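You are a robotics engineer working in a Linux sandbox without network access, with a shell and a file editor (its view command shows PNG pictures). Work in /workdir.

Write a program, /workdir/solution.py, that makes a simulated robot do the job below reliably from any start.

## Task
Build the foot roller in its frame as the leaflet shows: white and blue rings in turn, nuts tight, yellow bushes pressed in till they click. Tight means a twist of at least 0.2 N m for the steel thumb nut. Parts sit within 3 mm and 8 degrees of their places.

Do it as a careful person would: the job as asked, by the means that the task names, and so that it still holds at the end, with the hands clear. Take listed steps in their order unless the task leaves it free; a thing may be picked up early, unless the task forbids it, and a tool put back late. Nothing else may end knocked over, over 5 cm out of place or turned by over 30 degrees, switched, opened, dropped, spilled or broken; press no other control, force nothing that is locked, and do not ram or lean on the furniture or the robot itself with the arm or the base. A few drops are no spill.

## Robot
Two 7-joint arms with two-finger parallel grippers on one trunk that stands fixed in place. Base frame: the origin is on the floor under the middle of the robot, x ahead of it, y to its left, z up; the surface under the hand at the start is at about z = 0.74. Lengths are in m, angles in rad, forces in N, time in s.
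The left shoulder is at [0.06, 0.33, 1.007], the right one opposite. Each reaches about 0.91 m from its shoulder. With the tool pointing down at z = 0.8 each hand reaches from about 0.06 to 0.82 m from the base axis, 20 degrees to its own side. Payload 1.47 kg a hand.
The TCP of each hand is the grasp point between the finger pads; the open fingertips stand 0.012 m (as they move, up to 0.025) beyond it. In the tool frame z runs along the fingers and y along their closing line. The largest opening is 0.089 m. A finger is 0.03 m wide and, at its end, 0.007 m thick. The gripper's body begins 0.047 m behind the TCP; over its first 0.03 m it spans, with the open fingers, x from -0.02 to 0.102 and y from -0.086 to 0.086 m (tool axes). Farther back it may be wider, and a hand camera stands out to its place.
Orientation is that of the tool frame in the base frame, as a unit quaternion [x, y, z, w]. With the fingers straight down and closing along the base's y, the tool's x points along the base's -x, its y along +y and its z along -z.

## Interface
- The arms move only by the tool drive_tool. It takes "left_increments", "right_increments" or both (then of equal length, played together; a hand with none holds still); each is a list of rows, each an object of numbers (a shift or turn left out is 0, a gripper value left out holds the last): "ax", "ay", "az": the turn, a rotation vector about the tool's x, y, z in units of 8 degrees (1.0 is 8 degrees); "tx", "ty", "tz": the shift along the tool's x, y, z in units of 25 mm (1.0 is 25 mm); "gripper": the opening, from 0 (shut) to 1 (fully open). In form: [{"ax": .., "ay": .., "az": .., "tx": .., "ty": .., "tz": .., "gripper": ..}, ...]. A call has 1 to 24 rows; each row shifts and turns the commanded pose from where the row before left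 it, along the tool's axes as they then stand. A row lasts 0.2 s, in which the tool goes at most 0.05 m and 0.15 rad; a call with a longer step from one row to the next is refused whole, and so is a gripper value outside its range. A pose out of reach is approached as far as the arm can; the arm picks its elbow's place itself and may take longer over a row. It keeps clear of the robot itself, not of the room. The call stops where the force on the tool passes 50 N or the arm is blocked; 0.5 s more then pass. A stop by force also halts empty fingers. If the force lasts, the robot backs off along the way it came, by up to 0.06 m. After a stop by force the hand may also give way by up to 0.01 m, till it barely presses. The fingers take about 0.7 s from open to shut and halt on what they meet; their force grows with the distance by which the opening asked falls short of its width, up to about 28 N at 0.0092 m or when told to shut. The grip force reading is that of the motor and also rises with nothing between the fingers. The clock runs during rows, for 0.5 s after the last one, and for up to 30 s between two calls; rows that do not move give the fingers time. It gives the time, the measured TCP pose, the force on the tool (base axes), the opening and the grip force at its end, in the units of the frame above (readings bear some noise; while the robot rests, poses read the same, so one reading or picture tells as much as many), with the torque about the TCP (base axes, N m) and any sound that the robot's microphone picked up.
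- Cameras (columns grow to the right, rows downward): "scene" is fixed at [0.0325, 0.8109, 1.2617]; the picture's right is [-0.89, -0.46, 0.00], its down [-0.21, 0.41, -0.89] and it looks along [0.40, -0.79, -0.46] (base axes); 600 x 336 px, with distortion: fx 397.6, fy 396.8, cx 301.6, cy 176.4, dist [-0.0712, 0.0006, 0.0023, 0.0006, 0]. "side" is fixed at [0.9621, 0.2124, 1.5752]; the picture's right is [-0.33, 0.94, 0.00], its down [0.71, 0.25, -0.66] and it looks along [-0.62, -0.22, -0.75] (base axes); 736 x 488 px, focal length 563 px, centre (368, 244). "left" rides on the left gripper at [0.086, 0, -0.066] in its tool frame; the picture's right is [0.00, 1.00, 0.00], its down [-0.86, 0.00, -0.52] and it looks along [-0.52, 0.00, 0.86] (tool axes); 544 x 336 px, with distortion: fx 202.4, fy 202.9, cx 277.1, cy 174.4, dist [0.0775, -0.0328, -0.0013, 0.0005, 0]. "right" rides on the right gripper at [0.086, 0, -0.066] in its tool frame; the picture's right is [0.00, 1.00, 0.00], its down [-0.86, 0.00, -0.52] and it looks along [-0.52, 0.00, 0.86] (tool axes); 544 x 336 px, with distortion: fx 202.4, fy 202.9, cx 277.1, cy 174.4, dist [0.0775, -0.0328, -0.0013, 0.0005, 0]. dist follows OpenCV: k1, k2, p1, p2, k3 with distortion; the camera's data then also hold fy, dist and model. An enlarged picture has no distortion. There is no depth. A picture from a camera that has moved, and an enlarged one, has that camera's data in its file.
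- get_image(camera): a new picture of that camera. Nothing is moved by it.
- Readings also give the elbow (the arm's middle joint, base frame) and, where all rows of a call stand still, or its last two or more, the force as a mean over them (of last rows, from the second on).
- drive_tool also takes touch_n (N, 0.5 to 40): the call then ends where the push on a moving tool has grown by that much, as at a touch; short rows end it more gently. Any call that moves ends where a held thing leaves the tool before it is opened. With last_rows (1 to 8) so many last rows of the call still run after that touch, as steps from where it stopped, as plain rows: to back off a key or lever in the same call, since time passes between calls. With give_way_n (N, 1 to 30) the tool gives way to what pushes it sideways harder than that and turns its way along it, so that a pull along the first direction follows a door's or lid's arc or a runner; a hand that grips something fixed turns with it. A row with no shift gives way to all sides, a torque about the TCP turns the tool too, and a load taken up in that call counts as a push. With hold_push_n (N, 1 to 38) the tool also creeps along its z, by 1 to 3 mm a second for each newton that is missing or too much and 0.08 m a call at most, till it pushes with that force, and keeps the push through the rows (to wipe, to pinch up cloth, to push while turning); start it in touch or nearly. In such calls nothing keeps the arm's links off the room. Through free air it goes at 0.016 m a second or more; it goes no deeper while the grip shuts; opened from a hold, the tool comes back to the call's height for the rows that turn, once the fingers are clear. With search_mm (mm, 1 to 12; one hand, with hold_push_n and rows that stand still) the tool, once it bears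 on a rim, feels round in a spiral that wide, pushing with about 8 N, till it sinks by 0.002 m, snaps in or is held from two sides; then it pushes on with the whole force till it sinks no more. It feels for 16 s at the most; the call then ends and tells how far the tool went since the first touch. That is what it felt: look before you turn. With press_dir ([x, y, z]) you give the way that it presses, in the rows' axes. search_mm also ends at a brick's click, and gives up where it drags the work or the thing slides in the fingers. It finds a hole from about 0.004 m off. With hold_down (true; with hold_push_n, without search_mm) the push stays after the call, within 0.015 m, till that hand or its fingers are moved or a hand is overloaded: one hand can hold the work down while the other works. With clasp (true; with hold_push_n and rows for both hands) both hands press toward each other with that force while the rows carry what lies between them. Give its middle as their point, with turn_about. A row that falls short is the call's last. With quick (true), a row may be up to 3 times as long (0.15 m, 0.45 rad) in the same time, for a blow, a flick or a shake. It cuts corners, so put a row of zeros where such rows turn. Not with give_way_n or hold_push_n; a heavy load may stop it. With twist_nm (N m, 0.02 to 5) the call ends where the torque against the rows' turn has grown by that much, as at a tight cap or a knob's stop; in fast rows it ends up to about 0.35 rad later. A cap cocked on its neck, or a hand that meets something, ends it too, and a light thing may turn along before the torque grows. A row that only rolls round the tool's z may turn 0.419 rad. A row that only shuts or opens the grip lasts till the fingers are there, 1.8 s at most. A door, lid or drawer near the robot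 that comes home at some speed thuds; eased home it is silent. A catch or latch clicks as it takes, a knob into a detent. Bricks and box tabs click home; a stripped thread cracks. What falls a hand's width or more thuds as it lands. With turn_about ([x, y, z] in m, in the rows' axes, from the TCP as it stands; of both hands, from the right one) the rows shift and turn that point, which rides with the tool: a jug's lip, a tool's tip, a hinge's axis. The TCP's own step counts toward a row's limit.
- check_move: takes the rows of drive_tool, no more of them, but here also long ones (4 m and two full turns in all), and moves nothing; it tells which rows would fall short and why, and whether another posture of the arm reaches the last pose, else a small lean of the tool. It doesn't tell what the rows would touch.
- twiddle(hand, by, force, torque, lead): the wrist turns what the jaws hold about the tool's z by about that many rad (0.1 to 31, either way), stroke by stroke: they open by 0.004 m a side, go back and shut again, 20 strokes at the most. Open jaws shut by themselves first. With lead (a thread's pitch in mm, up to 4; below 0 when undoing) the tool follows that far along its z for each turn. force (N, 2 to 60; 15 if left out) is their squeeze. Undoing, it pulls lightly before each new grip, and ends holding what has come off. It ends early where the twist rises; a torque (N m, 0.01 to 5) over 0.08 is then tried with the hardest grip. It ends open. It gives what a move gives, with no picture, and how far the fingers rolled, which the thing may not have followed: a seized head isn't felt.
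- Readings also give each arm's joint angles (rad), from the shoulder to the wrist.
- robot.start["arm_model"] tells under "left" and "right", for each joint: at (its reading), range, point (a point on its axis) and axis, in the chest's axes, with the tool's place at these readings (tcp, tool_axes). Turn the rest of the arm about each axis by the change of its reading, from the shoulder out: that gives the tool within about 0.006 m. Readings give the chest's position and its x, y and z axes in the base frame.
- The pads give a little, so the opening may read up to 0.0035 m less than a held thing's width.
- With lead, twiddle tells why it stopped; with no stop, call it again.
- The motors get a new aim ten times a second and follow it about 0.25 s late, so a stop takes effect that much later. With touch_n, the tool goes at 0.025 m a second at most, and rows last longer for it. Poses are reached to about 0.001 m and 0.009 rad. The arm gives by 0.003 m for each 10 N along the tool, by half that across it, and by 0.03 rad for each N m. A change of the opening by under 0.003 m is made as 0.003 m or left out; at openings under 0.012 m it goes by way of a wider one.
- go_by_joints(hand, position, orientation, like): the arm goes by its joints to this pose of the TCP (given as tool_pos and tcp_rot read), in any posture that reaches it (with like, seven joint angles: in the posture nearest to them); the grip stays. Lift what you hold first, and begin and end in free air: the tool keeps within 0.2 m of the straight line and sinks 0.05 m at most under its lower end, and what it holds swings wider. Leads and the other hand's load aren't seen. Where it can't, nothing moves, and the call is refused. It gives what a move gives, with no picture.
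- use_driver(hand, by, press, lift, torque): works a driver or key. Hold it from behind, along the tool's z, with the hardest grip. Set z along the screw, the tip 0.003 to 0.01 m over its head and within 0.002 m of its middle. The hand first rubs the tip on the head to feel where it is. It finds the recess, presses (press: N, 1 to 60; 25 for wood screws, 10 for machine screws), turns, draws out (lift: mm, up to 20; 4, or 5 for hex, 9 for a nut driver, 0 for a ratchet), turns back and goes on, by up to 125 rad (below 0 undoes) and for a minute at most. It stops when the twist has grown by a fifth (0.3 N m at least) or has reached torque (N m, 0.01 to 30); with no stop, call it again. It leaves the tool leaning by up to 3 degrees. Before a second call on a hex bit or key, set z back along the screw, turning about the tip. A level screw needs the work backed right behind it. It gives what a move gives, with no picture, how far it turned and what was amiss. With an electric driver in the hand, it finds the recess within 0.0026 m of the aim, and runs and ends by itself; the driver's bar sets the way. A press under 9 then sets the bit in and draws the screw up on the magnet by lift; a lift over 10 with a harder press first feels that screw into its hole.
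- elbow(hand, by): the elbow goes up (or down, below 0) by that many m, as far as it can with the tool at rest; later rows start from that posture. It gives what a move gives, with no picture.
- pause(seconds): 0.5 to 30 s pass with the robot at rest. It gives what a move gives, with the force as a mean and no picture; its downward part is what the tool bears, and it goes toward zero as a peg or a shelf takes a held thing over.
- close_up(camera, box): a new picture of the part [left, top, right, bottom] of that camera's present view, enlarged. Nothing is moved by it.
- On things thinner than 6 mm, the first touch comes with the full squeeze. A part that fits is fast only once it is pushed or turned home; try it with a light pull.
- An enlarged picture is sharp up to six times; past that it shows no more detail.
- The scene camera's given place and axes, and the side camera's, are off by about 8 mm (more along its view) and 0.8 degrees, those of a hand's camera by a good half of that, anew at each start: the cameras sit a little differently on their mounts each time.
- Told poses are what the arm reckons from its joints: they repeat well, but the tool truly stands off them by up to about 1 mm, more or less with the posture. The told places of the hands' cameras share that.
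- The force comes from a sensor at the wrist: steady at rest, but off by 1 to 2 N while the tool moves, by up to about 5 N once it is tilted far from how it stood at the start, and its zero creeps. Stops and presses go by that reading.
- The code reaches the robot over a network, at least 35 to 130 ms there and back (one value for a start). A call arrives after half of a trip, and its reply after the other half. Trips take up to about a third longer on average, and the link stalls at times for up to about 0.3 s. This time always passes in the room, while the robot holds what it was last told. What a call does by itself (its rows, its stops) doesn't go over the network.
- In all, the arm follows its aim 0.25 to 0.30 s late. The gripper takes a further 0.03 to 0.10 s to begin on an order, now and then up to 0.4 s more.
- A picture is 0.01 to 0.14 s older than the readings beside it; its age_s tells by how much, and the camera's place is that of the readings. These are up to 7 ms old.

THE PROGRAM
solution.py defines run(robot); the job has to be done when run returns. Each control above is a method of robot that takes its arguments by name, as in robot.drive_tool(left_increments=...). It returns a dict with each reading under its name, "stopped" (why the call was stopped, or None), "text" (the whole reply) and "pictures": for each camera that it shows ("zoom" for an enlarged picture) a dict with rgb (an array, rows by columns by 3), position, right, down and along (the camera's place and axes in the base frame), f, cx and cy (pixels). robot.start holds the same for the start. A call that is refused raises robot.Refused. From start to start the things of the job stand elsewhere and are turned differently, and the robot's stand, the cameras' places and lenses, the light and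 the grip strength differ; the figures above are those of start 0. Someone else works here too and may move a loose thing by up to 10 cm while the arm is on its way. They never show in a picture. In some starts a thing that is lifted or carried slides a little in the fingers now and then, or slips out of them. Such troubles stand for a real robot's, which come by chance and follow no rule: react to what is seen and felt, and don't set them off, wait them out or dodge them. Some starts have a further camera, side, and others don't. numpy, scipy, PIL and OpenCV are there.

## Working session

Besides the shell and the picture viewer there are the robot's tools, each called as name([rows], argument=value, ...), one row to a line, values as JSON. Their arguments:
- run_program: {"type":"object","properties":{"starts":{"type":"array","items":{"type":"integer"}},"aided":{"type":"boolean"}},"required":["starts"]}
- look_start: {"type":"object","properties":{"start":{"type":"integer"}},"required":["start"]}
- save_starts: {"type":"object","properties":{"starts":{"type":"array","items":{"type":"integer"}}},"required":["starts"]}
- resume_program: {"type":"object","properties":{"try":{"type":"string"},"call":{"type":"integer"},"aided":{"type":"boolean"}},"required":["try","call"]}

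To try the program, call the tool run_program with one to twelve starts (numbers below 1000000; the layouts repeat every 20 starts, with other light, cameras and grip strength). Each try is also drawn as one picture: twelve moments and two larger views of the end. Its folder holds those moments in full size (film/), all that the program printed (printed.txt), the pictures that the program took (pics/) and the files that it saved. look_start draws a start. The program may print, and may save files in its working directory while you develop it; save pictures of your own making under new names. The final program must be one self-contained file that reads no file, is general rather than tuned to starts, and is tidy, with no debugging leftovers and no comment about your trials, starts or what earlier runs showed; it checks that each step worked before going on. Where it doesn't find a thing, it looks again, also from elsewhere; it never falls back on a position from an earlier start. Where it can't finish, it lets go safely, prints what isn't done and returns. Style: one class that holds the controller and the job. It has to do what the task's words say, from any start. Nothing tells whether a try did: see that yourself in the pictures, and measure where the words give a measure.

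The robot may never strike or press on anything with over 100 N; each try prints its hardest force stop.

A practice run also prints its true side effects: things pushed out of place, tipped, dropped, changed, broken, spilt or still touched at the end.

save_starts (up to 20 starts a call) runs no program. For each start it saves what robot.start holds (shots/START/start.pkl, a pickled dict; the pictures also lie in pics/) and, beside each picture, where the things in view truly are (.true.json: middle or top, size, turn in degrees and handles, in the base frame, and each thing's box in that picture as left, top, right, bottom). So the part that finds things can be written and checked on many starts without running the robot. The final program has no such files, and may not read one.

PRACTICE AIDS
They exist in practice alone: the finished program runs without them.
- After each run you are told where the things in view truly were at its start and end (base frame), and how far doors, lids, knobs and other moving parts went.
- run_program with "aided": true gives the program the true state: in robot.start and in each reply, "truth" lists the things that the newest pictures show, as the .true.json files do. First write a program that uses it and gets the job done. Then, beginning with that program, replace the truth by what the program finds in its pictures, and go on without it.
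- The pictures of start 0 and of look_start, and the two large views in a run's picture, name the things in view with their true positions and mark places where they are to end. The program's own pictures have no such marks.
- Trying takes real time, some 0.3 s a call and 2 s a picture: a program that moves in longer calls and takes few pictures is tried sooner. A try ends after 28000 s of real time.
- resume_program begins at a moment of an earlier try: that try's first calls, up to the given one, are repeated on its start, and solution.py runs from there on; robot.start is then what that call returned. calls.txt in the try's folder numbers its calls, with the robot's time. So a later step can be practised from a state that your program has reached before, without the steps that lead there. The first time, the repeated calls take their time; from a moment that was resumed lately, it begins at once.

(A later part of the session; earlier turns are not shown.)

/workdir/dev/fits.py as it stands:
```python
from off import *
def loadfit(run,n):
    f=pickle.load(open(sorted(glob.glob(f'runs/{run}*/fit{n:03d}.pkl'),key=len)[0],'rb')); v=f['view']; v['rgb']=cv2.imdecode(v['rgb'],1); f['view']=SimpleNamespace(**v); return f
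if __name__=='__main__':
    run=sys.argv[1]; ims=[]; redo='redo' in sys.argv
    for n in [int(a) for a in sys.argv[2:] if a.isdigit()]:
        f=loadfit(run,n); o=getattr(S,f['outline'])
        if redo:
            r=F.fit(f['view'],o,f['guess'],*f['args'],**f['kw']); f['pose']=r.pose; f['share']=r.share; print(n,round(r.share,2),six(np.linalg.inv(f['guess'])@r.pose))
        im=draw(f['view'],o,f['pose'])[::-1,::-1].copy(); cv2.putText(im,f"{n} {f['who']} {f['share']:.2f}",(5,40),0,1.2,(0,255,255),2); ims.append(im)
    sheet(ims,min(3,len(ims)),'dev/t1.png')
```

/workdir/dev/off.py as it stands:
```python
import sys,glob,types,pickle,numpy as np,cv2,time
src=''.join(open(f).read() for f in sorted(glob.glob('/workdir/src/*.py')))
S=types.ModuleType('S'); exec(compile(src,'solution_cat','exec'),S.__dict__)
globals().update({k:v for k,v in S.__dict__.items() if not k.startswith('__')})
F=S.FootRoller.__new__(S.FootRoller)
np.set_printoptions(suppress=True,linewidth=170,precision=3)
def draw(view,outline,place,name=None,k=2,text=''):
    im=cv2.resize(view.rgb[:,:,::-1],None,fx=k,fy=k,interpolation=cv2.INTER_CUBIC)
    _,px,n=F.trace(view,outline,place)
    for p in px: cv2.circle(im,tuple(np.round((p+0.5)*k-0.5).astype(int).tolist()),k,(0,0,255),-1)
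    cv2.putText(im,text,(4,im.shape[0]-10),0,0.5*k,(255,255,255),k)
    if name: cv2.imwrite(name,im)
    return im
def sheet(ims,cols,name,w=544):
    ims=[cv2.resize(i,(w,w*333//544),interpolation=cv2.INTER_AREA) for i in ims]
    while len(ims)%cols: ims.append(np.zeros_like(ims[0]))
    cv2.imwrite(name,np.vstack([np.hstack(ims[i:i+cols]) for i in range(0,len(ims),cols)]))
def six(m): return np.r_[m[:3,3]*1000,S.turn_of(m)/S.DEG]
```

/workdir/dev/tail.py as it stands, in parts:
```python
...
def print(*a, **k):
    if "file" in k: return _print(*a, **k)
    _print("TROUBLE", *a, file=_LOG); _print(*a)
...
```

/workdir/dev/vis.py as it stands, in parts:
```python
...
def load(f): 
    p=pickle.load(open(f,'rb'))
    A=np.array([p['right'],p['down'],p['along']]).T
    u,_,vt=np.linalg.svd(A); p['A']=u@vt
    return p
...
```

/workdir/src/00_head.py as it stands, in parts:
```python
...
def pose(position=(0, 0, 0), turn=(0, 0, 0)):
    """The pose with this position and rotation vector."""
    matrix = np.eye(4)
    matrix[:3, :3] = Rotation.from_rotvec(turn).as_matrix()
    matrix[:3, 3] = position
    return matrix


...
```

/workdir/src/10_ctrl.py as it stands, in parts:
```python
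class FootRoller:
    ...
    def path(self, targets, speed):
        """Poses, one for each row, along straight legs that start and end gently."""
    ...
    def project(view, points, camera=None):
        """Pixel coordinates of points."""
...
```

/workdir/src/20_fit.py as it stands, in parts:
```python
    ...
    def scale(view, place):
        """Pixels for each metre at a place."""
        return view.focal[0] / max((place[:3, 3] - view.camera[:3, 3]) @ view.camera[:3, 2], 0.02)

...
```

run_program(starts=[2,5,7,8,12,14,15,16,18,19,24,29])

```text
start 2: the program ran to its end; ended at 1063 s after 384 calls; force stops 0; side effects: none; picture: runs/019_start2/film.png
truly, at the start (base frame, m): hexagon shaft middle [0.325, 0.035, 0.815], turned -90.0 degrees; knobbed ring middle [0.529, 0.19, 0.749], turned -100.0 degrees; ribbed ring middle [0.34, -0.148, 0.749], turned 154.0 degrees; knobbed ring middle [0.459, 0.275, 0.749], turned 13.0 degrees; ribbed ring middle [0.545, 0.013, 0.749], turned -158.0 degrees; knobbed ring middle [0.613, 0.288, 0.749], turned -166.0 degrees; hexagon shaft middle [0.325, -0.035, 0.815], turned -90.0 degrees; ribbed ring middle [0.542, -0.062, 0.749], turned -83.0 degrees; knobbed ring middle [0.445, 0.162, 0.749], turned 61.0 degrees; ribbed ring middle [0.459, -0.167, 0.749], turned -46.0 degrees; knobbed ring middle [0.444, 0.504, 0.749], turned 3.0 degrees; ribbed ring middle [0.3, -0.356, 0.749], turned 24.0 degrees; side plate middle [0.308, 0.298, 0.745], turned 66.0 degrees; flanged bush middle [0.272, -0.288, 0.748], turned -103.0 degrees; steel thumb nut middle [0.377, -0.083, 0.747], turned 179.0 degrees; flanged bush middle [0.591, -0.293, 0.748], turned -41.0 degrees
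truly, at the end (base frame, m): hexagon shaft middle [0.455, 0.031, 0.823], turned -90.0 degrees; knobbed ring middle [0.455, -0.03, 0.799], turned -119.0 degrees; ribbed ring middle [0.455, 0.031, 0.835], turned -180.0 degrees; knobbed ring middle [0.455, 0.031, 0.817], turned 0.0 degrees; ribbed ring middle [0.455, -0.03, 0.781], turned -179.0 degrees; knobbed ring middle [0.455, -0.03, 0.835], turned 180.0 degrees; hexagon shaft middle [0.455, -0.03, 0.823], turned -90.0 degrees; ribbed ring middle [0.455, 0.031, 0.799], turned -60.0 degrees; knobbed ring middle [0.455, 0.031, 0.781], turned 120.0 degrees; ribbed ring middle [0.455, -0.03, 0.817], turned -120.0 degrees; knobbed ring middle [0.455, 0.031, 0.853], turned -60.0 degrees; ribbed ring middle [0.455, -0.03, 0.853], turned 60.0 degrees; side plate middle [0.455, 0.0, 0.869], turned 90.0 degrees; flanged bush middle [0.455, -0.03, 0.877], turned -58.0 degrees; steel thumb nut middle [0.455, 0.076, 0.882], turned 180.0 degrees; flanged bush middle [0.455, 0.03, 0.877], turned 15.0 degrees
the blue ring is not on its seat yet
fitted 17 calls 384

start 5: the program ran to its end; ended at 992 s after 378 calls; force stops 0; side effects: none; picture: runs/019_start5/film.png
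truly, at the start (base frame, m): hexagon shaft middle [0.325, 0.085, 0.815], turned -90.0 degrees; knobbed ring middle [0.545, 0.284, 0.749], turned -124.0 degrees; ribbed ring middle [0.413, -0.221, 0.749], turned -120.0 degrees; knobbed ring middle [0.538, 0.112, 0.749], turned 128.0 degrees; ribbed ring middle [0.559, -0.074, 0.749], turned 171.0 degrees; knobbed ring middle [0.581, 0.418, 0.749], turned 112.0 degrees; hexagon shaft middle [0.325, 0.015, 0.815], turned -90.0 degrees; ribbed ring middle [0.296, -0.212, 0.749], turned -142.0 degrees; knobbed ring middle [0.303, -0.094, 0.749], turned -120.0 degrees; ribbed ring middle [0.339, -0.348, 0.749], turned -162.0 degrees; knobbed ring middle [0.424, 0.22, 0.749], turned 120.0 degrees; ribbed ring middle [0.524, -0.453, 0.749], turned -23.0 degrees; side plate middle [0.338, 0.355, 0.745], turned -85.0 degrees; flanged bush middle [0.259, 0.045, 0.748], turned 113.0 degrees; steel thumb nut middle [0.423, -0.298, 0.747], turned -108.0 degrees; flanged bush middle [0.382, 0.104, 0.748], turned -177.0 degrees
truly, at the end (base frame, m): hexagon shaft middle [0.456, 0.08, 0.823], turned -90.0 degrees; knobbed ring middle [0.455, 0.019, 0.835], turned 180.0 degrees; ribbed ring middle [0.455, 0.079, 0.799], turned -120.0 degrees; knobbed ring middle [0.455, 0.079, 0.781], turned 60.0 degrees; ribbed ring middle [0.455, 0.02, 0.781], turned 178.0 degrees; knobbed ring middle [0.455, 0.079, 0.853], turned 59.0 degrees; hexagon shaft middle [0.455, 0.02, 0.823], turned -90.0 degrees; ribbed ring middle [0.455, 0.019, 0.817], turned -119.0 degrees; knobbed ring middle [0.455, 0.079, 0.817], turned -120.0 degrees; ribbed ring middle [0.455, 0.079, 0.835], turned -121.0 degrees; knobbed ring middle [0.455, 0.02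, 0.799], turned 178.0 degrees; ribbed ring middle [0.456, 0.019, 0.853], turned -1.0 degrees; side plate middle [0.456, 0.049, 0.869], turned -90.0 degrees; flanged bush middle [0.456, 0.019, 0.877], turned 123.0 degrees; steel thumb nut middle [0.455, 0.126, 0.882], turned -66.0 degrees; flanged bush middle [0.456, 0.079, 0.877], turned -133.0 degrees
fitted 17 calls 378

start 7: the program ran to its end; ended at 1005 s after 359 calls; force stops 0; side effects: none; picture: runs/019_start7/film.png
truly, at the start (base frame, m): hexagon shaft middle [0.325, 0.035, 0.815], turned -90.0 degrees; knobbed ring middle [0.544, 0.052, 0.749], turned 11.0 degrees; ribbed ring middle [0.38, -0.221, 0.749], turned 130.0 degrees; knobbed ring middle [0.541, 0.134, 0.749], turned 11.0 degrees; ribbed ring middle [0.325, -0.286, 0.749], turned -14.0 degrees; knobbed ring middle [0.587, 0.429, 0.749], turned -105.0 degrees; hexagon shaft middle [0.325, -0.035, 0.815], turned -90.0 degrees; ribbed ring middle [0.661, -0.367, 0.749], turned 155.0 degrees; knobbed ring middle [0.355, 0.405, 0.749], turned 4.0 degrees; ribbed ring middle [0.509, -0.452, 0.749], turned 89.0 degrees; knobbed ring middle [0.261, 0.014, 0.749], turned -75.0 degrees; ribbed ring middle [0.547, -0.075, 0.749], turned 156.0 degrees; side plate middle [0.456, 0.271, 0.745], turned -154.0 degrees; flanged bush middle [0.315, 0.14, 0.748], turned -109.0 degrees; steel thumb nut middle [0.372, -0.519, 0.747], turned -143.0 degrees; flanged bush middle [0.408, -0.155, 0.748], turned -29.0 degrees
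truly, at the end (base frame, m): hexagon shaft middle [0.455, 0.03, 0.823], turned -90.0 degrees; knobbed ring middle [0.455, 0.03, 0.781], turned 60.0 degrees; ribbed ring middle [0.455, 0.03, 0.799], turned 120.0 degrees; knobbed ring middle [0.455, -0.03, 0.799], turned 58.0 degrees; ribbed ring middle [0.455, -0.03, 0.817], turned -1.0 degrees; knobbed ring middle [0.455, 0.03, 0.853], turned -121.0 degrees; hexagon shaft middle [0.455, -0.03, 0.823], turned -90.0 degrees; ribbed ring middle [0.455, 0.03, 0.835], turned 179.0 degrees; knobbed ring middle [0.455, -0.03, 0.835], turned -61.0 degrees; ribbed ring middle [0.455, -0.03, 0.853], turned 119.0 degrees; knobbed ring middle [0.455, 0.03, 0.817], turned 180.0 degrees; ribbed ring middle [0.455, -0.03, 0.781], turned 118.0 degrees; side plate middle [0.455, 0.0, 0.869], turned 90.0 degrees; flanged bush middle [0.455, -0.03, 0.877], turned -140.0 degrees; steel thumb nut middle [0.455, -0.076, 0.882], turned -67.0 degrees; flanged bush middle [0.455, 0.03, 0.877], turned -33.0 degrees
fitted 17 calls 359

start 8: the program ran to its end; ended at 992 s after 385 calls; force stops 0; side effects: none; picture: runs/019_start8/film.png
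truly, at the start (base frame, m): hexagon shaft middle [0.425, 0.035, 0.815], turned -90.0 degrees; knobbed ring middle [0.357, -0.006, 0.749], turned 179.0 degrees; ribbed ring middle [0.37, -0.428, 0.749], turned -125.0 degrees; knobbed ring middle [0.522, 0.186, 0.749], turned -172.0 degrees; ribbed ring middle [0.528, -0.441, 0.749], turned -5.0 degrees; knobbed ring middle [0.615, 0.41, 0.749], turned 159.0 degrees; hexagon shaft middle [0.425, -0.035, 0.815], turned -90.0 degrees; ribbed ring middle [0.669, -0.259, 0.749], turned -39.0 degrees; knobbed ring middle [0.444, 0.097, 0.749], turned 86.0 degrees; ribbed ring middle [0.696, -0.105, 0.749], turned -87.0 degrees; knobbed ring middle [0.525, 0.459, 0.749], turned 178.0 degrees; ribbed ring middle [0.526, -0.312, 0.749], turned -48.0 degrees; side plate middle [0.428, 0.242, 0.745], turned -83.0 degrees; flanged bush middle [0.45, -0.314, 0.748], turned -44.0 degrees; steel thumb nut middle [0.597, -0.243, 0.747], turned -37.0 degrees; flanged bush middle [0.422, -0.108, 0.748], turned 154.0 degrees
truly, at the end (base frame, m): hexagon shaft middle [0.555, 0.03, 0.823], turned -90.0 degrees; knobbed ring middle [0.555, 0.03, 0.817], turned -118.0 degrees; ribbed ring middle [0.555, -0.03, 0.853], turned 0.0 degrees; knobbed ring middle [0.555, -0.03, 0.799], turned -180.0 degrees; ribbed ring middle [0.555, 0.03, 0.835], turned 59.0 degrees; knobbed ring middle [0.555, -0.03, 0.835], turned 120.0 degrees; hexagon shaft middle [0.555, -0.03, 0.823], turned -90.0 degrees; ribbed ring middle [0.555, 0.03, 0.799], turned 2.0 degrees; knobbed ring middle [0.555, 0.03, 0.781], turned 120.0 degrees; ribbed ring middle [0.555, -0.03, 0.781], turned -119.0 degrees; knobbed ring middle [0.555, 0.03, 0.853], turned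 120.0 degrees; ribbed ring middle [0.555, -0.03, 0.817], turned 0.0 degrees; side plate middle [0.555, 0.0, 0.869], turned -90.0 degrees; flanged bush middle [0.556, -0.03, 0.877], turned 15.0 degrees; steel thumb nut middle [0.555, -0.076, 0.882], turned -15.0 degrees; flanged bush middle [0.555, 0.03, 0.877], turned 169.0 degrees
the blue ring has slipped out of the fingers
fitted 17 calls 385

start 12: the program ran to its end; ended at 1078 s after 423 calls; force stops 0; side effects: none; picture: runs/019_start12/film.png
truly, at the start (base frame, m): hexagon shaft middle [0.325, -0.065, 0.815], turned -90.0 degrees; knobbed ring middle [0.535, 0.191, 0.749], turned 73.0 degrees; ribbed ring middle [0.558, -0.214, 0.749], turned 8.0 degrees; knobbed ring middle [0.534, 0.335, 0.749], turned -141.0 degrees; ribbed ring middle [0.404, -0.343, 0.749], turned 137.0 degrees; knobbed ring middle [0.441, 0.319, 0.749], turned 53.0 degrees; hexagon shaft middle [0.325, -0.135, 0.815], turned -90.0 degrees; ribbed ring middle [0.566, -0.279, 0.749], turned -111.0 degrees; knobbed ring middle [0.403, 0.04, 0.749], turned 13.0 degrees; ribbed ring middle [0.595, -0.075, 0.749], turned 105.0 degrees; knobbed ring middle [0.588, 0.083, 0.749], turned 111.0 degrees; ribbed ring middle [0.313, -0.53, 0.749], turned -144.0 degrees; side plate middle [0.389, 0.174, 0.745], turned 48.0 degrees; flanged bush middle [0.303, -0.429, 0.748], turned -168.0 degrees; steel thumb nut middle [0.62, -0.378, 0.747], turned 130.0 degrees; flanged bush middle [0.388, -0.037, 0.748], turned 144.0 degrees
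truly, at the end (base frame, m): hexagon shaft middle [0.456, -0.07, 0.823], turned -88.0 degrees; knobbed ring middle [0.456, -0.07, 0.817], turned 64.0 degrees; ribbed ring middle [0.455, -0.07, 0.799], turned 4.0 degrees; knobbed ring middle [0.456, -0.07, 0.853], turned -179.0 degrees; ribbed ring middle [0.456, -0.07, 0.835], turned -179.0 degrees; knobbed ring middle [0.455, -0.13, 0.835], turned -59.0 degrees; hexagon shaft middle [0.456, -0.13, 0.823], turned -89.0 degrees; ribbed ring middle [0.456, -0.13, 0.817], turned -59.0 degrees; knobbed ring middle [0.455, -0.07, 0.781], turned -59.0 degrees; ribbed ring middle [0.455, -0.13, 0.781], turned 121.0 degrees; knobbed ring middle [0.455, -0.13, 0.799], turned 121.0 degrees; ribbed ring middle [0.455, -0.13, 0.853], turned -59.0 degrees; side plate middle [0.456, -0.1, 0.869], turned 90.0 degrees; flanged bush middle [0.456, -0.13, 0.877], turned -79.0 degrees; steel thumb nut middle [0.455, -0.024, 0.882], turned -179.0 degrees; flanged bush middle [0.456, -0.07, 0.877], turned 127.0 degrees
the white ring is no longer where it was
the white ring has slipped out of the fingers
fitted 17 calls 423

start 14: the program ran to its end; ended at 1009 s after 394 calls; force stops 0; side effects: none; picture: runs/019_start14/film.png
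truly, at the start (base frame, m): hexagon shaft middle [0.375, -0.065, 0.815], turned -90.0 degrees; knobbed ring middle [0.522, 0.238, 0.749], turned 158.0 degrees; ribbed ring middle [0.363, -0.554, 0.749], turned 2.0 degrees; knobbed ring middle [0.685, 0.175, 0.749], turned 21.0 degrees; ribbed ring middle [0.574, -0.374, 0.749], turned -162.0 degrees; knobbed ring middle [0.422, 0.047, 0.749], turned 165.0 degrees; hexagon shaft middle [0.375, -0.135, 0.815], turned -90.0 degrees; ribbed ring middle [0.498, -0.344, 0.749], turned 148.0 degrees; knobbed ring middle [0.596, 0.058, 0.749], turned -3.0 degrees; ribbed ring middle [0.343, -0.289, 0.749], turned 60.0 degrees; knobbed ring middle [0.434, 0.341, 0.749], turned -64.0 degrees; ribbed ring middle [0.559, -0.236, 0.749], turned 71.0 degrees; side plate middle [0.342, 0.197, 0.745], turned -92.0 degrees; flanged bush middle [0.569, -0.033, 0.748], turned -144.0 degrees; steel thumb nut middle [0.621, -0.256, 0.747], turned 15.0 degrees; flanged bush middle [0.398, -0.42, 0.748], turned 25.0 degrees
truly, at the end (base frame, m): hexagon shaft middle [0.505, -0.07, 0.823], turned -91.0 degrees; knobbed ring middle [0.505, -0.13, 0.835], turned 121.0 degrees; ribbed ring middle [0.505, -0.13, 0.853], turned 61.0 degrees; knobbed ring middle [0.505, -0.07, 0.817], turned -62.0 degrees; ribbed ring middle [0.505, -0.07, 0.835], turned -122.0 degrees; knobbed ring middle [0.505, -0.069, 0.781], turned 179.0 degrees; hexagon shaft middle [0.505, -0.13, 0.823], turned -89.0 degrees; ribbed ring middle [0.505, -0.07, 0.799], turned 178.0 degrees; knobbed ring middle [0.506, -0.13, 0.799], turned 1.0 degrees; ribbed ring middle [0.506, -0.13, 0.817], turned 61.0 degrees; knobbed ring middle [0.505, -0.07, 0.853],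 turned -61.0 degrees; ribbed ring middle [0.506, -0.13, 0.781], turned -179.0 degrees; side plate middle [0.505, -0.1, 0.869], turned -90.0 degrees; flanged bush middle [0.505, -0.07, 0.877], turned -169.0 degrees; steel thumb nut middle [0.505, -0.024, 0.882], turned 21.0 degrees; flanged bush middle [0.505, -0.13, 0.877], turned 100.0 degrees
the thumb nut did not come tight: it turns freely
fitted 17 calls 394

start 15: the program ran to its end; ended at 997 s after 363 calls; force stops 0; side effects: none; picture: runs/019_start15/film.png
truly, at the start (base frame, m): hexagon shaft middle [0.375, 0.135, 0.815], turned -90.0 degrees; knobbed ring middle [0.366, 0.289, 0.749], turned 59.0 degrees; ribbed ring middle [0.459, -0.075, 0.749], turned 60.0 degrees; knobbed ring middle [0.573, 0.309, 0.749], turned -38.0 degrees; ribbed ring middle [0.431, -0.358, 0.749], turned -29.0 degrees; knobbed ring middle [0.53, 0.395, 0.749], turned -149.0 degrees; hexagon shaft middle [0.375, 0.065, 0.815], turned -90.0 degrees; ribbed ring middle [0.368, -0.127, 0.749], turned -65.0 degrees; knobbed ring middle [0.462, 0.303, 0.749], turned -179.0 degrees; ribbed ring middle [0.457, -0.23, 0.749], turned 105.0 degrees; knobbed ring middle [0.639, 0.446, 0.749], turned 138.0 degrees; ribbed ring middle [0.604, -0.001, 0.749], turned 97.0 degrees; side plate middle [0.403, 0.435, 0.745], turned 94.0 degrees; flanged bush middle [0.583, 0.197, 0.748], turned -32.0 degrees; steel thumb nut middle [0.588, -0.09, 0.747], turned 77.0 degrees; flanged bush middle [0.372, 0.224, 0.748], turned 4.0 degrees
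truly, at the end (base frame, m): hexagon shaft middle [0.506, 0.13, 0.823], turned -90.0 degrees; knobbed ring middle [0.506, 0.13, 0.817], turned 60.0 degrees; ribbed ring middle [0.506, 0.13, 0.799], turned 0.0 degrees; knobbed ring middle [0.505, 0.07, 0.799], turned -60.0 degrees; ribbed ring middle [0.505, 0.07, 0.853], turned -1.0 degrees; knobbed ring middle [0.505, 0.069, 0.835], turned 179.0 degrees; hexagon shaft middle [0.506, 0.07, 0.823], turned -92.0 degrees; ribbed ring middle [0.505, 0.069, 0.817], turned -61.0 degrees; knobbed ring middle [0.506, 0.13, 0.781], turned 180.0 degrees; ribbed ring middle [0.506, 0.13, 0.835], turned 119.0 degrees; knobbed ring middle [0.506, 0.13, 0.853], turned 59.0 degrees; ribbed ring middle [0.506, 0.07, 0.781], turned 120.0 degrees; side plate middle [0.506, 0.099, 0.869], turned 90.0 degrees; flanged bush middle [0.506, 0.129, 0.877], turned -101.0 degrees; steel thumb nut middle [0.505, 0.024, 0.882], turned 91.0 degrees; flanged bush middle [0.506, 0.069, 0.877], turned -34.0 degrees
fitted 17 calls 363

start 16: the program ran to its end; ended at 1057 s after 394 calls; force stops 0; side effects: none; picture: runs/019_start16/film.png
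truly, at the start (base frame, m): hexagon shaft middle [0.325, -0.015, 0.815], turned -90.0 degrees; knobbed ring middle [0.545, -0.025, 0.749], turned -87.0 degrees; ribbed ring middle [0.548, 0.095, 0.749], turned 119.0 degrees; knobbed ring middle [0.566, 0.19, 0.749], turned 89.0 degrees; ribbed ring middle [0.397, -0.201, 0.749], turned 127.0 degrees; knobbed ring middle [0.534, 0.374, 0.749], turned -62.0 degrees; hexagon shaft middle [0.325, -0.085, 0.815], turned -90.0 degrees; ribbed ring middle [0.425, -0.294, 0.749], turned 29.0 degrees; knobbed ring middle [0.69, 0.277, 0.749], turned -179.0 degrees; ribbed ring middle [0.349, -0.481, 0.749], turned 80.0 degrees; knobbed ring middle [0.321, 0.22, 0.749], turned -166.0 degrees; ribbed ring middle [0.54, -0.32, 0.749], turned -147.0 degrees; side plate middle [0.444, 0.165, 0.745], turned -81.0 degrees; flanged bush middle [0.312, -0.179, 0.748], turned 21.0 degrees; steel thumb nut middle [0.521, -0.2, 0.747], turned -179.0 degrees; flanged bush middle [0.376, -0.005, 0.748], turned -69.0 degrees
truly, at the end (base frame, m): hexagon shaft middle [0.455, -0.02, 0.823], turned -90.0 degrees; knobbed ring middle [0.455, -0.02, 0.781], turned -59.0 degrees; ribbed ring middle [0.455, -0.02, 0.799], turned 120.0 degrees; knobbed ring middle [0.455, -0.08, 0.799], turned 60.0 degrees; ribbed ring middle [0.455, -0.08, 0.781], turned -60.0 degrees; knobbed ring middle [0.455, -0.02, 0.853], turned -120.0 degrees; hexagon shaft middle [0.455, -0.08, 0.823], turned -90.0 degrees; ribbed ring middle [0.455, -0.08, 0.817], turned 61.0 degrees; knobbed ring middle [0.455, -0.08, 0.835], turned 179.0 degrees; ribbed ring middle [0.455, -0.08, 0.853], turned 120.0 degrees; knobbed ring middle [0.455, -0.02, 0.817],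 turned -120.0 degrees; ribbed ring middle [0.455, -0.02, 0.835], turned -121.0 degrees; side plate middle [0.455, -0.05, 0.869], turned -90.0 degrees; flanged bush middle [0.455, -0.08, 0.877], turned 53.0 degrees; steel thumb nut middle [0.455, 0.026, 0.882], turned 163.0 degrees; flanged bush middle [0.455, -0.02, 0.877], turned -77.0 degrees
fitted 17 calls 394

start 18: the program ran to its end; ended at 1012 s after 384 calls; force stops 0; side effects: none; picture: runs/019_start18/film.png
truly, at the start (base frame, m): hexagon shaft middle [0.425, 0.085, 0.815], turned -90.0 degrees; knobbed ring middle [0.498, 0.43, 0.749], turned -122.0 degrees; ribbed ring middle [0.606, 0.227, 0.749], turned -147.0 degrees; knobbed ring middle [0.435, 0.271, 0.749], turned -171.0 degrees; ribbed ring middle [0.38, -0.074, 0.749], turned -141.0 degrees; knobbed ring middle [0.551, 0.327, 0.749], turned -119.0 degrees; hexagon shaft middle [0.425, 0.015, 0.815], turned -90.0 degrees; ribbed ring middle [0.481, -0.229, 0.749], turned 159.0 degrees; knobbed ring middle [0.464, 0.176, 0.749], turned 178.0 degrees; ribbed ring middle [0.555, -0.276, 0.749], turned 104.0 degrees; knobbed ring middle [0.616, 0.422, 0.749], turned -126.0 degrees; ribbed ring middle [0.446, -0.345, 0.749], turned 99.0 degrees; side plate middle [0.383, 0.411, 0.745], turned -70.0 degrees; flanged bush middle [0.472, -0.15, 0.748], turned 83.0 degrees; steel thumb nut middle [0.672, -0.266, 0.747], turned 71.0 degrees; flanged bush middle [0.475, -0.074, 0.748], turned 110.0 degrees
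truly, at the end (base frame, m): hexagon shaft middle [0.555, 0.08, 0.823], turned -90.0 degrees; knobbed ring middle [0.555, 0.08, 0.853], turned -180.0 degrees; ribbed ring middle [0.555, 0.021, 0.781], turned -178.0 degrees; knobbed ring middle [0.556, 0.021, 0.799], turned 178.0 degrees; ribbed ring middle [0.555, 0.08, 0.799], turned -120.0 degrees; knobbed ring middle [0.555, 0.08, 0.817], turned -180.0 degrees; hexagon shaft middle [0.555, 0.02, 0.823], turned -88.0 degrees; ribbed ring middle [0.556, 0.021, 0.817], turned -176.0 degrees; knobbed ring middle [0.555, 0.08, 0.781], turned -180.0 degrees; ribbed ring middle [0.555, 0.08, 0.835], turned 120.0 degrees; knobbed ring middle [0.556, 0.02, 0.835], turned -178.0 degrees; ribbed ring middle [0.556, 0.021, 0.853], turned 121.0 degrees; side plate middle [0.555, 0.051, 0.869], turned -90.0 degrees; flanged bush middle [0.556, 0.021, 0.877], turned 126.0 degrees; steel thumb nut middle [0.555, 0.127, 0.882], turned 109.0 degrees; flanged bush middle [0.555, 0.081, 0.877], turned -147.0 degrees
fitted 17 calls 384

start 19: the program ran to its end; ended at 1202 s after 465 calls; force stops 0; side effects: none; picture: runs/019_start19/film.png
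truly, at the start (base frame, m): hexagon shaft middle [0.375, -0.015, 0.815], turned -90.0 degrees; knobbed ring middle [0.526, 0.251, 0.749], turned -124.0 degrees; ribbed ring middle [0.586, -0.188, 0.749], turned -114.0 degrees; knobbed ring middle [0.484, 0.343, 0.749], turned -128.0 degrees; ribbed ring middle [0.49, -0.213, 0.749], turned -177.0 degrees; knobbed ring middle [0.664, 0.282, 0.749], turned 149.0 degrees; hexagon shaft middle [0.375, -0.085, 0.815], turned -90.0 degrees; ribbed ring middle [0.39, -0.548, 0.749], turned -168.0 degrees; knobbed ring middle [0.623, -0.049, 0.749], turned -9.0 degrees; ribbed ring middle [0.435, -0.006, 0.749], turned -128.0 degrees; knobbed ring middle [0.432, 0.115, 0.749], turned -112.0 degrees; ribbed ring middle [0.346, -0.28, 0.749], turned -57.0 degrees; side plate middle [0.326, 0.242, 0.745], turned 95.0 degrees; flanged bush middle [0.439, -0.367, 0.748], turned 148.0 degrees; steel thumb nut middle [0.373, -0.345, 0.747], turned -34.0 degrees; flanged bush middle [0.374, -0.186, 0.748], turned -156.0 degrees
truly, at the end (base frame, m): hexagon shaft middle [0.505, -0.02, 0.823], turned -90.0 degrees; knobbed ring middle [0.506, -0.02, 0.817], turned -121.0 degrees; ribbed ring middle [0.506, -0.02, 0.799], turned -61.0 degrees; knobbed ring middle [0.506, -0.02, 0.853], turned 120.0 degrees; ribbed ring middle [0.505, -0.08, 0.817], turned 120.0 degrees; knobbed ring middle [0.505, -0.079, 0.835], turned 120.0 degrees; hexagon shaft middle [0.505, -0.08, 0.823], turned -90.0 degrees; ribbed ring middle [0.505, -0.079, 0.853], turned -120.0 degrees; knobbed ring middle [0.506, -0.02, 0.781], turned -1.0 degrees; ribbed ring middle [0.505, -0.08, 0.781], turned -120.0 degrees; knobbed ring middle [0.505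, -0.08, 0.799], turned -60.0 degrees; ribbed ring middle [0.506, -0.02, 0.835], turned -61.0 degrees; side plate middle [0.505, -0.049, 0.869], turned 90.0 degrees; flanged bush middle [0.506, -0.079, 0.877], turned -154.0 degrees; steel thumb nut middle [0.505, 0.026, 0.882], turned -53.0 degrees; flanged bush middle [0.505, -0.019, 0.877], turned -127.0 degrees
the blue ring has slipped out of the fingers
the white ring has slipped out of the fingers
the thumb nut has slipped out of the fingers
the thumb nut has slipped out of the fingers
fitted 17 calls 465

start 24: the program ran to its end; ended at 185 s after 96 calls; force stops 0; side effects: fr shaft1 is still touched; picture: runs/019_start24/film.png
truly, at the start (base frame, m): hexagon shaft middle [0.375, -0.015, 0.815], turned -90.0 degrees; knobbed ring middle [0.638, 0.01, 0.749], turned -90.0 degrees; ribbed ring middle [0.514, -0.258, 0.749], turned 24.0 degrees; knobbed ring middle [0.555, 0.336, 0.749], turned -135.0 degrees; ribbed ring middle [0.382, -0.49, 0.749], turned 122.0 degrees; knobbed ring middle [0.4, 0.107, 0.749], turned 121.0 degrees; hexagon shaft middle [0.375, -0.085, 0.815], turned -90.0 degrees; ribbed ring middle [0.653, -0.113, 0.749], turned 136.0 degrees; knobbed ring middle [0.437, -0.102, 0.749], turned -83.0 degrees; ribbed ring middle [0.53, -0.352, 0.749], turned -82.0 degrees; knobbed ring middle [0.74, 0.121, 0.749], turned -38.0 degrees; ribbed ring middle [0.576, -0.165, 0.749], turned -143.0 degrees; side plate middle [0.457, 0.283, 0.745], turned -84.0 degrees; flanged bush middle [0.313, 0.045, 0.748], turned 104.0 degrees; steel thumb nut middle [0.304, -0.099, 0.747], turned 173.0 degrees; flanged bush middle [0.571, -0.074, 0.748], turned 65.0 degrees
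truly, at the end (base frame, m): hexagon shaft middle [0.508, -0.021, 0.823], turned -101.0 degrees; knobbed ring middle [0.638, 0.01, 0.749], turned -90.0 degrees; ribbed ring middle [0.514, -0.258, 0.749], turned 24.0 degrees; knobbed ring middle [0.555, 0.336, 0.749], turned -135.0 degrees; ribbed ring middle [0.382, -0.49, 0.749], turned 122.0 degrees; knobbed ring middle [0.4, 0.107, 0.749], turned 121.0 degrees; hexagon shaft middle [0.493, -0.019, 0.871], turned -90.0 degrees; ribbed ring middle [0.653, -0.113, 0.749], turned 136.0 degrees; knobbed ring middle [0.437, -0.102, 0.749], turned -83.0 degrees; ribbed ring middle [0.53, -0.352, 0.749], turned -82.0 degrees; knobbed ring middle [0.74, 0.121, 0.749], turned -38.0 degrees; ribbed ring middle [0.576, -0.165, 0.749], turned -143.0 degrees; side plate middle [0.457, 0.283, 0.745], turned -84.0 degrees; flanged bush middle [0.313, 0.045, 0.748], turned 104.0 degrees; steel thumb nut middle [0.304, -0.099, 0.747], turned 173.0 degrees; flanged bush middle [0.571, -0.074, 0.748], turned 65.0 degrees
the shaft is not on its seat yet
the shaft did not go in
the shaft did not go in
the shaft did not go in
the shaft did not go in
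                                                                                           ~~~~^^^^^^^^^^^^
  File "solution.py", line 1087, in add
    raise ValueError("gave up")
ValueError: gave up

fitted 0 calls 96

start 29: the program ran to its end; ended at 1014 s after 379 calls; force stops 0; side effects: none; picture: runs/019_start29/film.png
truly, at the start (base frame, m): hexagon shaft middle [0.325, -0.065, 0.815], turned -90.0 degrees; knobbed ring middle [0.56, 0.315, 0.749], turned -43.0 degrees; ribbed ring middle [0.509, -0.306, 0.749], turned 74.0 degrees; knobbed ring middle [0.556, -0.166, 0.749], turned 156.0 degrees; ribbed ring middle [0.62, -0.416, 0.749], turned 20.0 degrees; knobbed ring middle [0.312, 0.103, 0.749], turned -101.0 degrees; hexagon shaft middle [0.325, -0.135, 0.815], turned -90.0 degrees; ribbed ring middle [0.389, -0.37, 0.749], turned 146.0 degrees; knobbed ring middle [0.647, 0.164, 0.749], turned 29.0 degrees; ribbed ring middle [0.506, -0.515, 0.749], turned 52.0 degrees; knobbed ring middle [0.435, 0.071, 0.749], turned 68.0 degrees; ribbed ring middle [0.29, -0.357, 0.749], turned -140.0 degrees; side plate middle [0.35, 0.244, 0.745], turned 115.0 degrees; flanged bush middle [0.348, -0.241, 0.748], turned 57.0 degrees; steel thumb nut middle [0.436, -0.477, 0.747], turned 81.0 degrees; flanged bush middle [0.258, -0.301, 0.748], turned 98.0 degrees
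truly, at the end (base frame, m): hexagon shaft middle [0.455, -0.069, 0.823], turned -90.0 degrees; knobbed ring middle [0.455, -0.069, 0.853], turned -60.0 degrees; ribbed ring middle [0.455, -0.13, 0.781], turned 119.0 degrees; knobbed ring middle [0.455, -0.07, 0.781], turned 180.0 degrees; ribbed ring middle [0.455, -0.069, 0.835], turned 59.0 degrees; knobbed ring middle [0.455, -0.07, 0.817], turned -121.0 degrees; hexagon shaft middle [0.455, -0.13, 0.823], turned -91.0 degrees; ribbed ring middle [0.455, -0.069, 0.799], turned -179.0 degrees; knobbed ring middle [0.455, -0.13, 0.835], turned -1.0 degrees; ribbed ring middle [0.455, -0.129, 0.853], turned 119.0 degrees; knobbed ring middle [0.455, -0.13, 0.799], turned 59.0 degrees; ribbed ring middle [0.455, -0.13, 0.817], turned -121.0 degrees; side plate middle [0.455, -0.099, 0.869], turned 90.0 degrees; flanged bush middle [0.455, -0.069, 0.877], turned 86.0 degrees; steel thumb nut middle [0.455, -0.176, 0.882], turned 145.0 degrees; flanged bush middle [0.455, -0.129, 0.877], turned 157.0 degrees
the blue ring is no longer where it was
fitted 17 calls 379
```

```bash
cd /workdir; python3 dev/st.py 019 600; grep -E "^ fit|TROUBLE|^ADD|^ plan|^ cal|touch_n|search" runs/019_start24/log.txt | sed -n '9p;18,34p' | cut -c1-190
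```

```text
019_start12 calls 423 t 1078 | 3white:f30 close r 0.93 [0.3,0.5,2.5,0.0,0.0,0.1] | 3white:f31 check r 0.85 [0.1,-0.7,3.1,1.0,0.1,0.1] | 5white:f38 close l 0.0 [0.0,0.0,0.0,0.0,0.0,0.0] | 5white:#138 !the white ring is no longer where it was | 5white:f39 on_sp l 0.13 [2.7,-1.2,0.9,0.0,0.4,-24.7] | 5white:f40 on_sp l 0.14 [0.2,1.6,35.0,0.9,0.1,-27.3] | 5white:f43 check l 0.84 [-0.2,-0.6,0.7,5.5,-0.5,0.1] | 9white:#233 !the white ring has slipped out of the fingers | 9white:f60 on_sp l 0.13 [0.8,-1.2,1.3,-1.0,0.0,-22.9] | 9white:f61 on_sp l 0.17 [-2.8,1.2,20.6,0.7,0.8,-27.9] | 11white:f72 check l 0.78 [0.3,0.9,0.8,-6.9,-0.2,-0
019_start14 calls 394 t 1009 | 14nut:#317 !the thumb nut did not come tight: it turns freely | 15bush:put_down
019_start15 calls 363 t 997 | 
019_start16 calls 394 t 1056 | 10blue:search_bench | 14nut:f76 close r 0.87 [-2.3,0.4,2.2,0.0,0.0,0.2] | 15bush:put_down
019_start18 calls 384 t 1012 | 14nut:search_bench
019_start19 calls 465 t 1202 | 2blue:put_down | 10blue:#246 !the blue ring has slipped out of the fingers | 10blue:f61 on_sp r 0.26 [-1.7,0.2,3.5,-0.2,0.0,5.1] | 10blue:f62 on_sp r 0.17 [-3.7,0.4,-19.2,-0.1,0.0,-15.6] | 11white:#287 !the white ring has slipped out of the fingers | 11white:f69 on_sp l 0.16 [-3.4,-0.0,5.7,1.5,-0.0,8.6] | 11white:f70 on_sp l 0.14 [-0.1,-2.0,-9.9,-0.6,-1.1,22.0] | 11white:f72 close r 0.91 [1.5,-0.2,3.6,0.0,0.0,-0.1] | 11white:f73 check r 0.84 [0.7,-0.8,3.7,5.0,-0.2,-0.3] | 13nut:#348 !the thumb nut has slipped out of the fingers | 13nut:f82 on_sp r 0.21 [4.5,-0.1,-6.4,-0.0,0.0,8.1] | 13nut:f83 
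019_start2 calls 384 t 1063 | 2blue:f28 on_sp l 0.5 [-0.1,-0.4,0.2,0.0,0.0,-17.9] | 2blue:f29 on_sp l 0.45 [-0.5,-0.4,-59.3,-0.4,0.1,21.9] | 2blue:#96 !the blue ring is not on its seat yet | 2blue:f30 on_sp l 0.46 [-0.1,-0.4,0.0,-0.0,-0.0,22.0] | 2blue:f31 on_sp l 0.57 [-0.5,-0.2,-59.2,-0.1,-0.2,2.0] | 13nut:put_down | 14nut:search#331 | 15bush:search#352
019_start24 calls 96 t 185 | 0shaft:f20 on_sp l 0.86 [-7.5,0.6,9.3,-0.1,-1.6,-0.0] | 0shaft:#62 !the shaft is not on its seat yet | 0shaft:f21 on_sp l 0.83 [-7.3,0.6,9.0,-0.1,-1.5,-0.0] | 0shaft:search#77 | 0shaft:#77 !the shaft did not go in | 0shaft:search#83 | 0shaft:#83 !the shaft did not go in | 0shaft:search#89 | 0shaft:#89 !the shaft did not go in | 0shaft:search#95 | 0shaft:#95 !the shaft did not go in | raise ValueError("gave up") | ValueError: gave up
019_start29 calls 379 t 1014 | 0shaft:f19 check l 0.87 [-1.7,-0.2,2.5,0.1,-0.2,-0.0] | 10blue:f58 close r 0.01 [-0.7,0.1,-0.0,0.0,0.0,0.1] | 10blue:#226 !the blue ring is no longer where it was | 10blue:f59 on_sp r 0.25 [-2.2,-0.3,4.5,0.1,0.0,-2.7] | 10blue:f60 on_sp r 0.25 [-4.5,0.1,-16.4,-1.8,0.0,-5.0] | 12plate:f70 close l 0.88 [-2.2,-0.0,0.7,0.0,0.0,-0.6] | 13nut:f76 on_sp r 0.8 [0.2,0.2,0.2,0.6,-1.8,11.2] | 14nut:f78 close r 0.97 [1.3,-0.0,-2.7,0.0,0.0,-0.0]
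019_start5 calls 378 t 992 | 4blue:f35 check r 0.94 [0.4,-0.7,-3.8,-0.0,-0.2,0.7] | 12plate:f68 check l 0.72 [-0.6,-0.2,-3.7,-0.2,0.0,0.0] | 15bush:put_down
019_start7 calls 359 t 1005 | 13nut:f71 check r 1.0 [2.4,-0.0,-0.8,0.7,0.2,0.1]
019_start8 calls 385 t 992 | 0shaft:f19 check l 0.69 [2.1,0.9,-2.3,-0.3,1.1,0.0] | 7white:f47 check r 0.81 [0.1,0.6,1.7,-5.9,-0.3,0.0] | 8blue:f52 check r 0.9 [-1.1,-0.1,-2.5,-0.1,-0.1,0.5] | 10blue:#235 !the blue ring has slipped out of the fingers | 10blue:f60 on_sp r 0.19 [-3.5,0.2,4.8,0.0,-0.2,8.6] | 10blue:f61 on_sp r 0.17 [-6.3,0.1,-15.0,0.1,0.2,9.2] | 13nut:f79 on_sp r 0.79 [1.6,2.2,2.0,-0.1,-0.0,10.8]
 cal right [0.8, 1.4, -7.5, 0.0, -0.1, 0.0] [506.3, -50.6, 754.1, 0.0, 0.0, -0.0]
 cal left [2.4, -0.5, -5.0, -0.2, -0.1, -0.1] [504.8, -48.5, 752.8, 0.0, 0.0, 0.1]
ADD 0 shaft 30 call 48
 fit17 locate_shaft shaft 0.93 d[3.8, 3.2, -1.6, 0.0, 0.0, 0.0] at[374.8, -13.2, 881.4]
 plan left yaw90 lean0 room20 direct True
 fit18 close_on shaft 0.96 d[0.0, -0.2, -0.1, 0.0, 0.0, 0.0] at[374.9, -13.2, 881.3]
  #54 drive l t104 r16 {'touch_n': 6} p[374.8, -12.8, 855.9] F[-0.1, 0.1, 0.4] M[-0.02, -0.02, 0.01] g23.5 q[0.4, 0.2, 0.4, 2.2, -0.1, 0.8, -0.7] 
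 fit19 check_held shaft 0.91 d[-0.4, 0.0, 0.2, 0.1, -0.2, -0.0] at[505.1, -18.8, 949.7]
  #60 drive l t116 r18 {'touch_n': 10} p[505.2, -18.6, 864.2] F[-1.4, 0.7, 3.9] M[0.07, 0.03, 0.02] g12.0 q[0.4, 0.4, 0.3, 1.8, -0.2, 0.9, -0.8] 
 fit20 on_spindle shaft 0.86 d[-7.5, 0.6, 9.3, -0.1, -1.6, -0.0] at[504.2, -26.0, 899.1]
TROUBLE the shaft is not on its seat yet
 fit21 on_spindle shaft 0.83 d[-7.3, 0.6, 9.0, -0.1, -1.5, -0.0] at[504.2, -25.8, 898.8]
 fit22 locate_shaft shaft 0.95 d[3.6, 3.2, -1.8, 0.0, 0.0, 0.0] at[374.8, -83.4, 881.2]
 plan left yaw90 lean0 room30 direct True
 fit23 close_on shaft 0.95 d[0.2, -0.1, -0.1, 0.0, 0.0, 0.0] at[374.9, -83.2, 881.1]
  #70 drive l t129 r17 {'touch_n': 6} p[375.4, -82.9, 856.5] F[-0.6, -0.1, 0.0] M[0.0, -0.1, 0.01] g23.5 q[0.5, 0.3, 0.4, 2.0, -0.2, 0.9, -0.5] 
 fit24 check_held shaft 0.88 d[-0.4, -0.2, 0.6, 0.3, 0.3, -0.0] at[504.8, -18.6, 950.8]
  #76 drive l t140 r18 {'touch_n': 10} p[504.3, -17.7, 893.9] F[-1.8, -0.6, -0.1] M[0.01, 0.11, 0.01] g12.0 q[0.4, 0.4, 0.4, 1.8, -0.2, 1.0, -0.8] stopped in row 12 (left hand): the force on
```

```bash
cd /workdir && n=$(grep -n "TROUBLE" runs/019_start14/log.txt | head -1 | cut -d: -f1); sed -n "$((n-11)),$((n+26))p" runs/019_start14/log.txt | grep -E "twid|fit|touch" | sed 's/q\[[^]]*\]//; s/{.hand[^}]*}//' | cut -c1-230; grep -c go_by runs/019*/log.txt | tr '\n' ' '; grep -h -B2 go_by runs/019_start2/log.txt | sed 's/{.hand.*}//' | grep -v "^ th\|^--\|^ADD\|^ fit" | cut -c1-200 | head -8; grep -h "out of reach" runs/019*/log.txt | sed 's/.*q\[//' | cut -c1-200 | head
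```

```text
 fit75 check_held nut 0.98 d[-0.0, -0.2, -0.6, -1.0, 0.1, 0.2] at[503.6, -175.7, 912.3]
  #313 drive r t731 r9 {'touch_n': 10} p[504.0, -175.7, 909.9] F[-0.2, -0.5, 1.8] M[0.04, 0.05, -0.01] g27.5  stopped in row 9 (right hand): the force on the tool changed by as much as was asked; the commanded pose now lies on the
  #314 twidd r t793 r0  p[504.7, -176.0, 905.5] F[-0.2, -0.8, 0.9] M[0.09, -0.04, -0.01] g41.3  fingers rolled: 19.548 | strokes: 7
  #315 twidd r t852 r0  p[505.0, -176.2, 901.6] F[-0.4, -0.8, 1.4] M[0.12, -0.08, -0.01] g41.3  fingers rolled: 15.708 | strokes: 6
 fit76 on_spindle nut 0.99 d[0.6, 0.4, -0.6, -0.0, 0.0, -4.4] at[504.5, -176.2, 889.6]
 fit77 close_on nut 0.95 d[-0.2, -0.2, 0.1, -0.0, -0.0, -0.0] at[504.4, -176.0, 889.7]
  #330 drive r t878 r7 {'touch_n': 6} p[504.1, -175.8, 903.1] F[-0.3, -0.4, 1.2] M[0.05, -0.05, -0.01] g39.0  
  #332 drive r t880 r1 {'touch_n': 10} p[504.5, -175.8, 903.1] F[-0.7, -0.9, 4.6] M[0.06, 0.14, -0.02] g27.2  
  #333 twidd r t904 r0  p[504.3, -176.0, 902.6] F[0.0, -0.5, 0.8] M[0.06, 0.0, -0.01] g41.3  fingers rolled: 2.897 | strokes: 4 | stopped: the twist at the wrist rose to the torque asked for
 fit78 on_spindle nut 0.84 d[0.9, 0.6, 1.2, -0.2, 0.6, -5.8] at[504.6, -176.5, 891.3]
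 fit79 locate bush 0.88 d[-0.3, -0.4, 0.2, 0.0, 0.0, 0.0] at[567.7, -32.4, 756.2]
runs/019_start12/log.txt:1 runs/019_start14/log.txt:2 runs/019_start15/log.txt:2 runs/019_start16/log.txt:2 runs/019_start18/log.txt:1 runs/019_start19/log.txt:1 runs/019_start2/log.txt:3 runs/019_start24/log.txt:1 runs/019_start29/log.txt:3 runs/019_start5/log.txt:3 runs/019_start7/log.txt:2 runs/019_start8/log.txt:1  cal left [2.5, -2.6, -4.5, -0.0, 0.2, -0.1] [455.0, 0.5, 753.4, 0.0, 0.0, 0.1]
  #43 drive l t85 r5  p[451.6, 3.7, 1030.8] F[0.0, -0.1, 0.4] M[0.01, -0.01, 0.01] g88.8 q[-0.4, 1.0, 1.8, 1.7, -0.9, 1.7, -2.0] 
  #44 go_by l t87 r0  p[451.6, 3.6, 1030.7] F[0.3, -0.1, -0.3] M[0.0, 0.04, 0.01] g88.8 q[-0.2, 0.2, 0.9, 1.7, -0.1, 1.3, -2.5] 
  #101 drive l t197 r5  p[454.9, -29.5, 1030.5] F[0.0, 0.0, 0.1] M[-0.01, 0.0, 0.0] g48.8 q[-0.3, 0.5, 1.3, 1.6, -0.4, 1.4, -0.0] 
  #102 go_by l t199 r0  p[455.3, -29.2, 1030.5] F[0.2, 0.1, 0.0] M[-0.03, 0.01, 0.01] g48.8 q[0.5, 0.2, 0.3, 1.6, -0.1, 1.3, -0.3] 
  #280 drive l t552 r16  p[330.0, 520.1, 1031.2] F[-0.4, 0.4, -0.6] M[-0.08, -0.07, 0.01] g58.4 q[0.6, -0.9, -0.8, 2.3, -0.6, 1.5, -0.8] 
  #281 drive l t553 r1  p[330.3, 519.6, 1031.2] F[-0.1, 0.5, -0.4] M[-0.1, -0.03, 0.0] g58.4 q[0.6, -0.9, -0.8, 2.3, -0.6, 1.5, -0.8] 
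  #282 go_by l t556 r0  p[330.5, 520.3, 1030.0] F[0.2, 0.9, -0.1] M[-0.17, 0.03, 0.01] g58.4 q[-1.0, -0.5, 0.3, 2.3, 0.1, 1.3, -1.5] 
```

```bash
cd /workdir && python3 - <<'E'
import sys; sys.path.insert(0,'/workdir/dev')
from fits import *
V=pickle.load(open('runs/018_start5/views.pkl','rb'))
for t in V[0][1]:
    if any(k in t['name'] for k in ('nut','bush','jig','frame','stand','shaft','plate')): print({k:v for k,v in t.items() if k!='box'})
ims=[]
def crop(v,p,r=0.03):
    c=F.project(v,np.array([p]))[0]; s=F.scale(v,pose(p))*r
    M=np.array([[320/s/2*1.0,0,0],[0,320/s/2,0]]); M[:,2]=160-c*M[0,0]
    return cv2.warpAffine(v.rgb[:,:,::-1],M,(320,320),flags=cv2.INTER_CUBIC)
for v,_ in V[1::2]: ims.append(crop(SimpleNamespace(**v),(0.361,-0.010,0.754)))
L=[l for l in open('runs/017_start11/log.txt') if l.startswith(' fit') and 'locate bush' in l]
print(L[-3:])
for l in L[-12::2]:
    f=loadfit('017_start11',int(l.split()[0][3:])); ims.append(crop(f['view'],f['guess'][:3,3]-[0,0,.004]))
cv2.imwrite('dev/t1.png',np.vstack([np.hstack(ims[:6]),np.hstack(ims[6:12])]))
E
```

```text
{'name': 'hexagon shaft', 'centre': [0.41, 0.099, 0.76], 'size': [0.022, 0.022, 0.136], 'yaw': -71.0, 'tilt': 81, 'foot_top_z': [0.737, 0.782]}
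{'name': 'hexagon shaft', 'centre': [0.356, -0.045, 0.748], 'size': [0.022, 0.022, 0.136], 'yaw': -62.0, 'tilt': 93, 'foot_top_z': [0.733, 0.763]}
{'name': 'side plate', 'centre': [0.338, 0.355, 0.745], 'size': [0.18, 0.046, 0.011], 'yaw': -85.0, 'tilt': 0, 'foot_top_z': [0.74, 0.751]}
{'name': 'flanged bush', 'centre': [0.259, 0.045, 0.748], 'size': [0.025, 0.025, 0.016], 'yaw': 113.0, 'tilt': 0, 'foot_top_z': [0.74, 0.756]}
{'name': 'steel thumb nut', 'centre': [0.361, -0.01, 0.754], 'size': [0.028, 0.028, 0.015], 'yaw': -146.0, 'tilt': 90, 'foot_top_z': [0.738, 0.77]}
{'name': 'flanged bush', 'centre': [0.38, 0.109, 0.748], 'size': [0.025, 0.025, 0.016], 'yaw': 179.0, 'tilt': 0, 'foot_top_z': [0.74, 0.756]}
[' fit117 locate bush 0.29 d[3.2, -0.7, -1.7, 0.0, 0.0, 0.0] at[305.2, -184.7, 754.3]\n', ' fit118 locate bush 0.26 d[1.3, -0.6, -0.0, 0.0, 0.0, 0.0] at[305.3, -184.6, 756.0]\n', ' fit119 locate bush 0.20 d[4.1, 0.1, 0.0, 0.0, 0.0, 0.0] at[306.1, -183.9, 756.0]\n']
```

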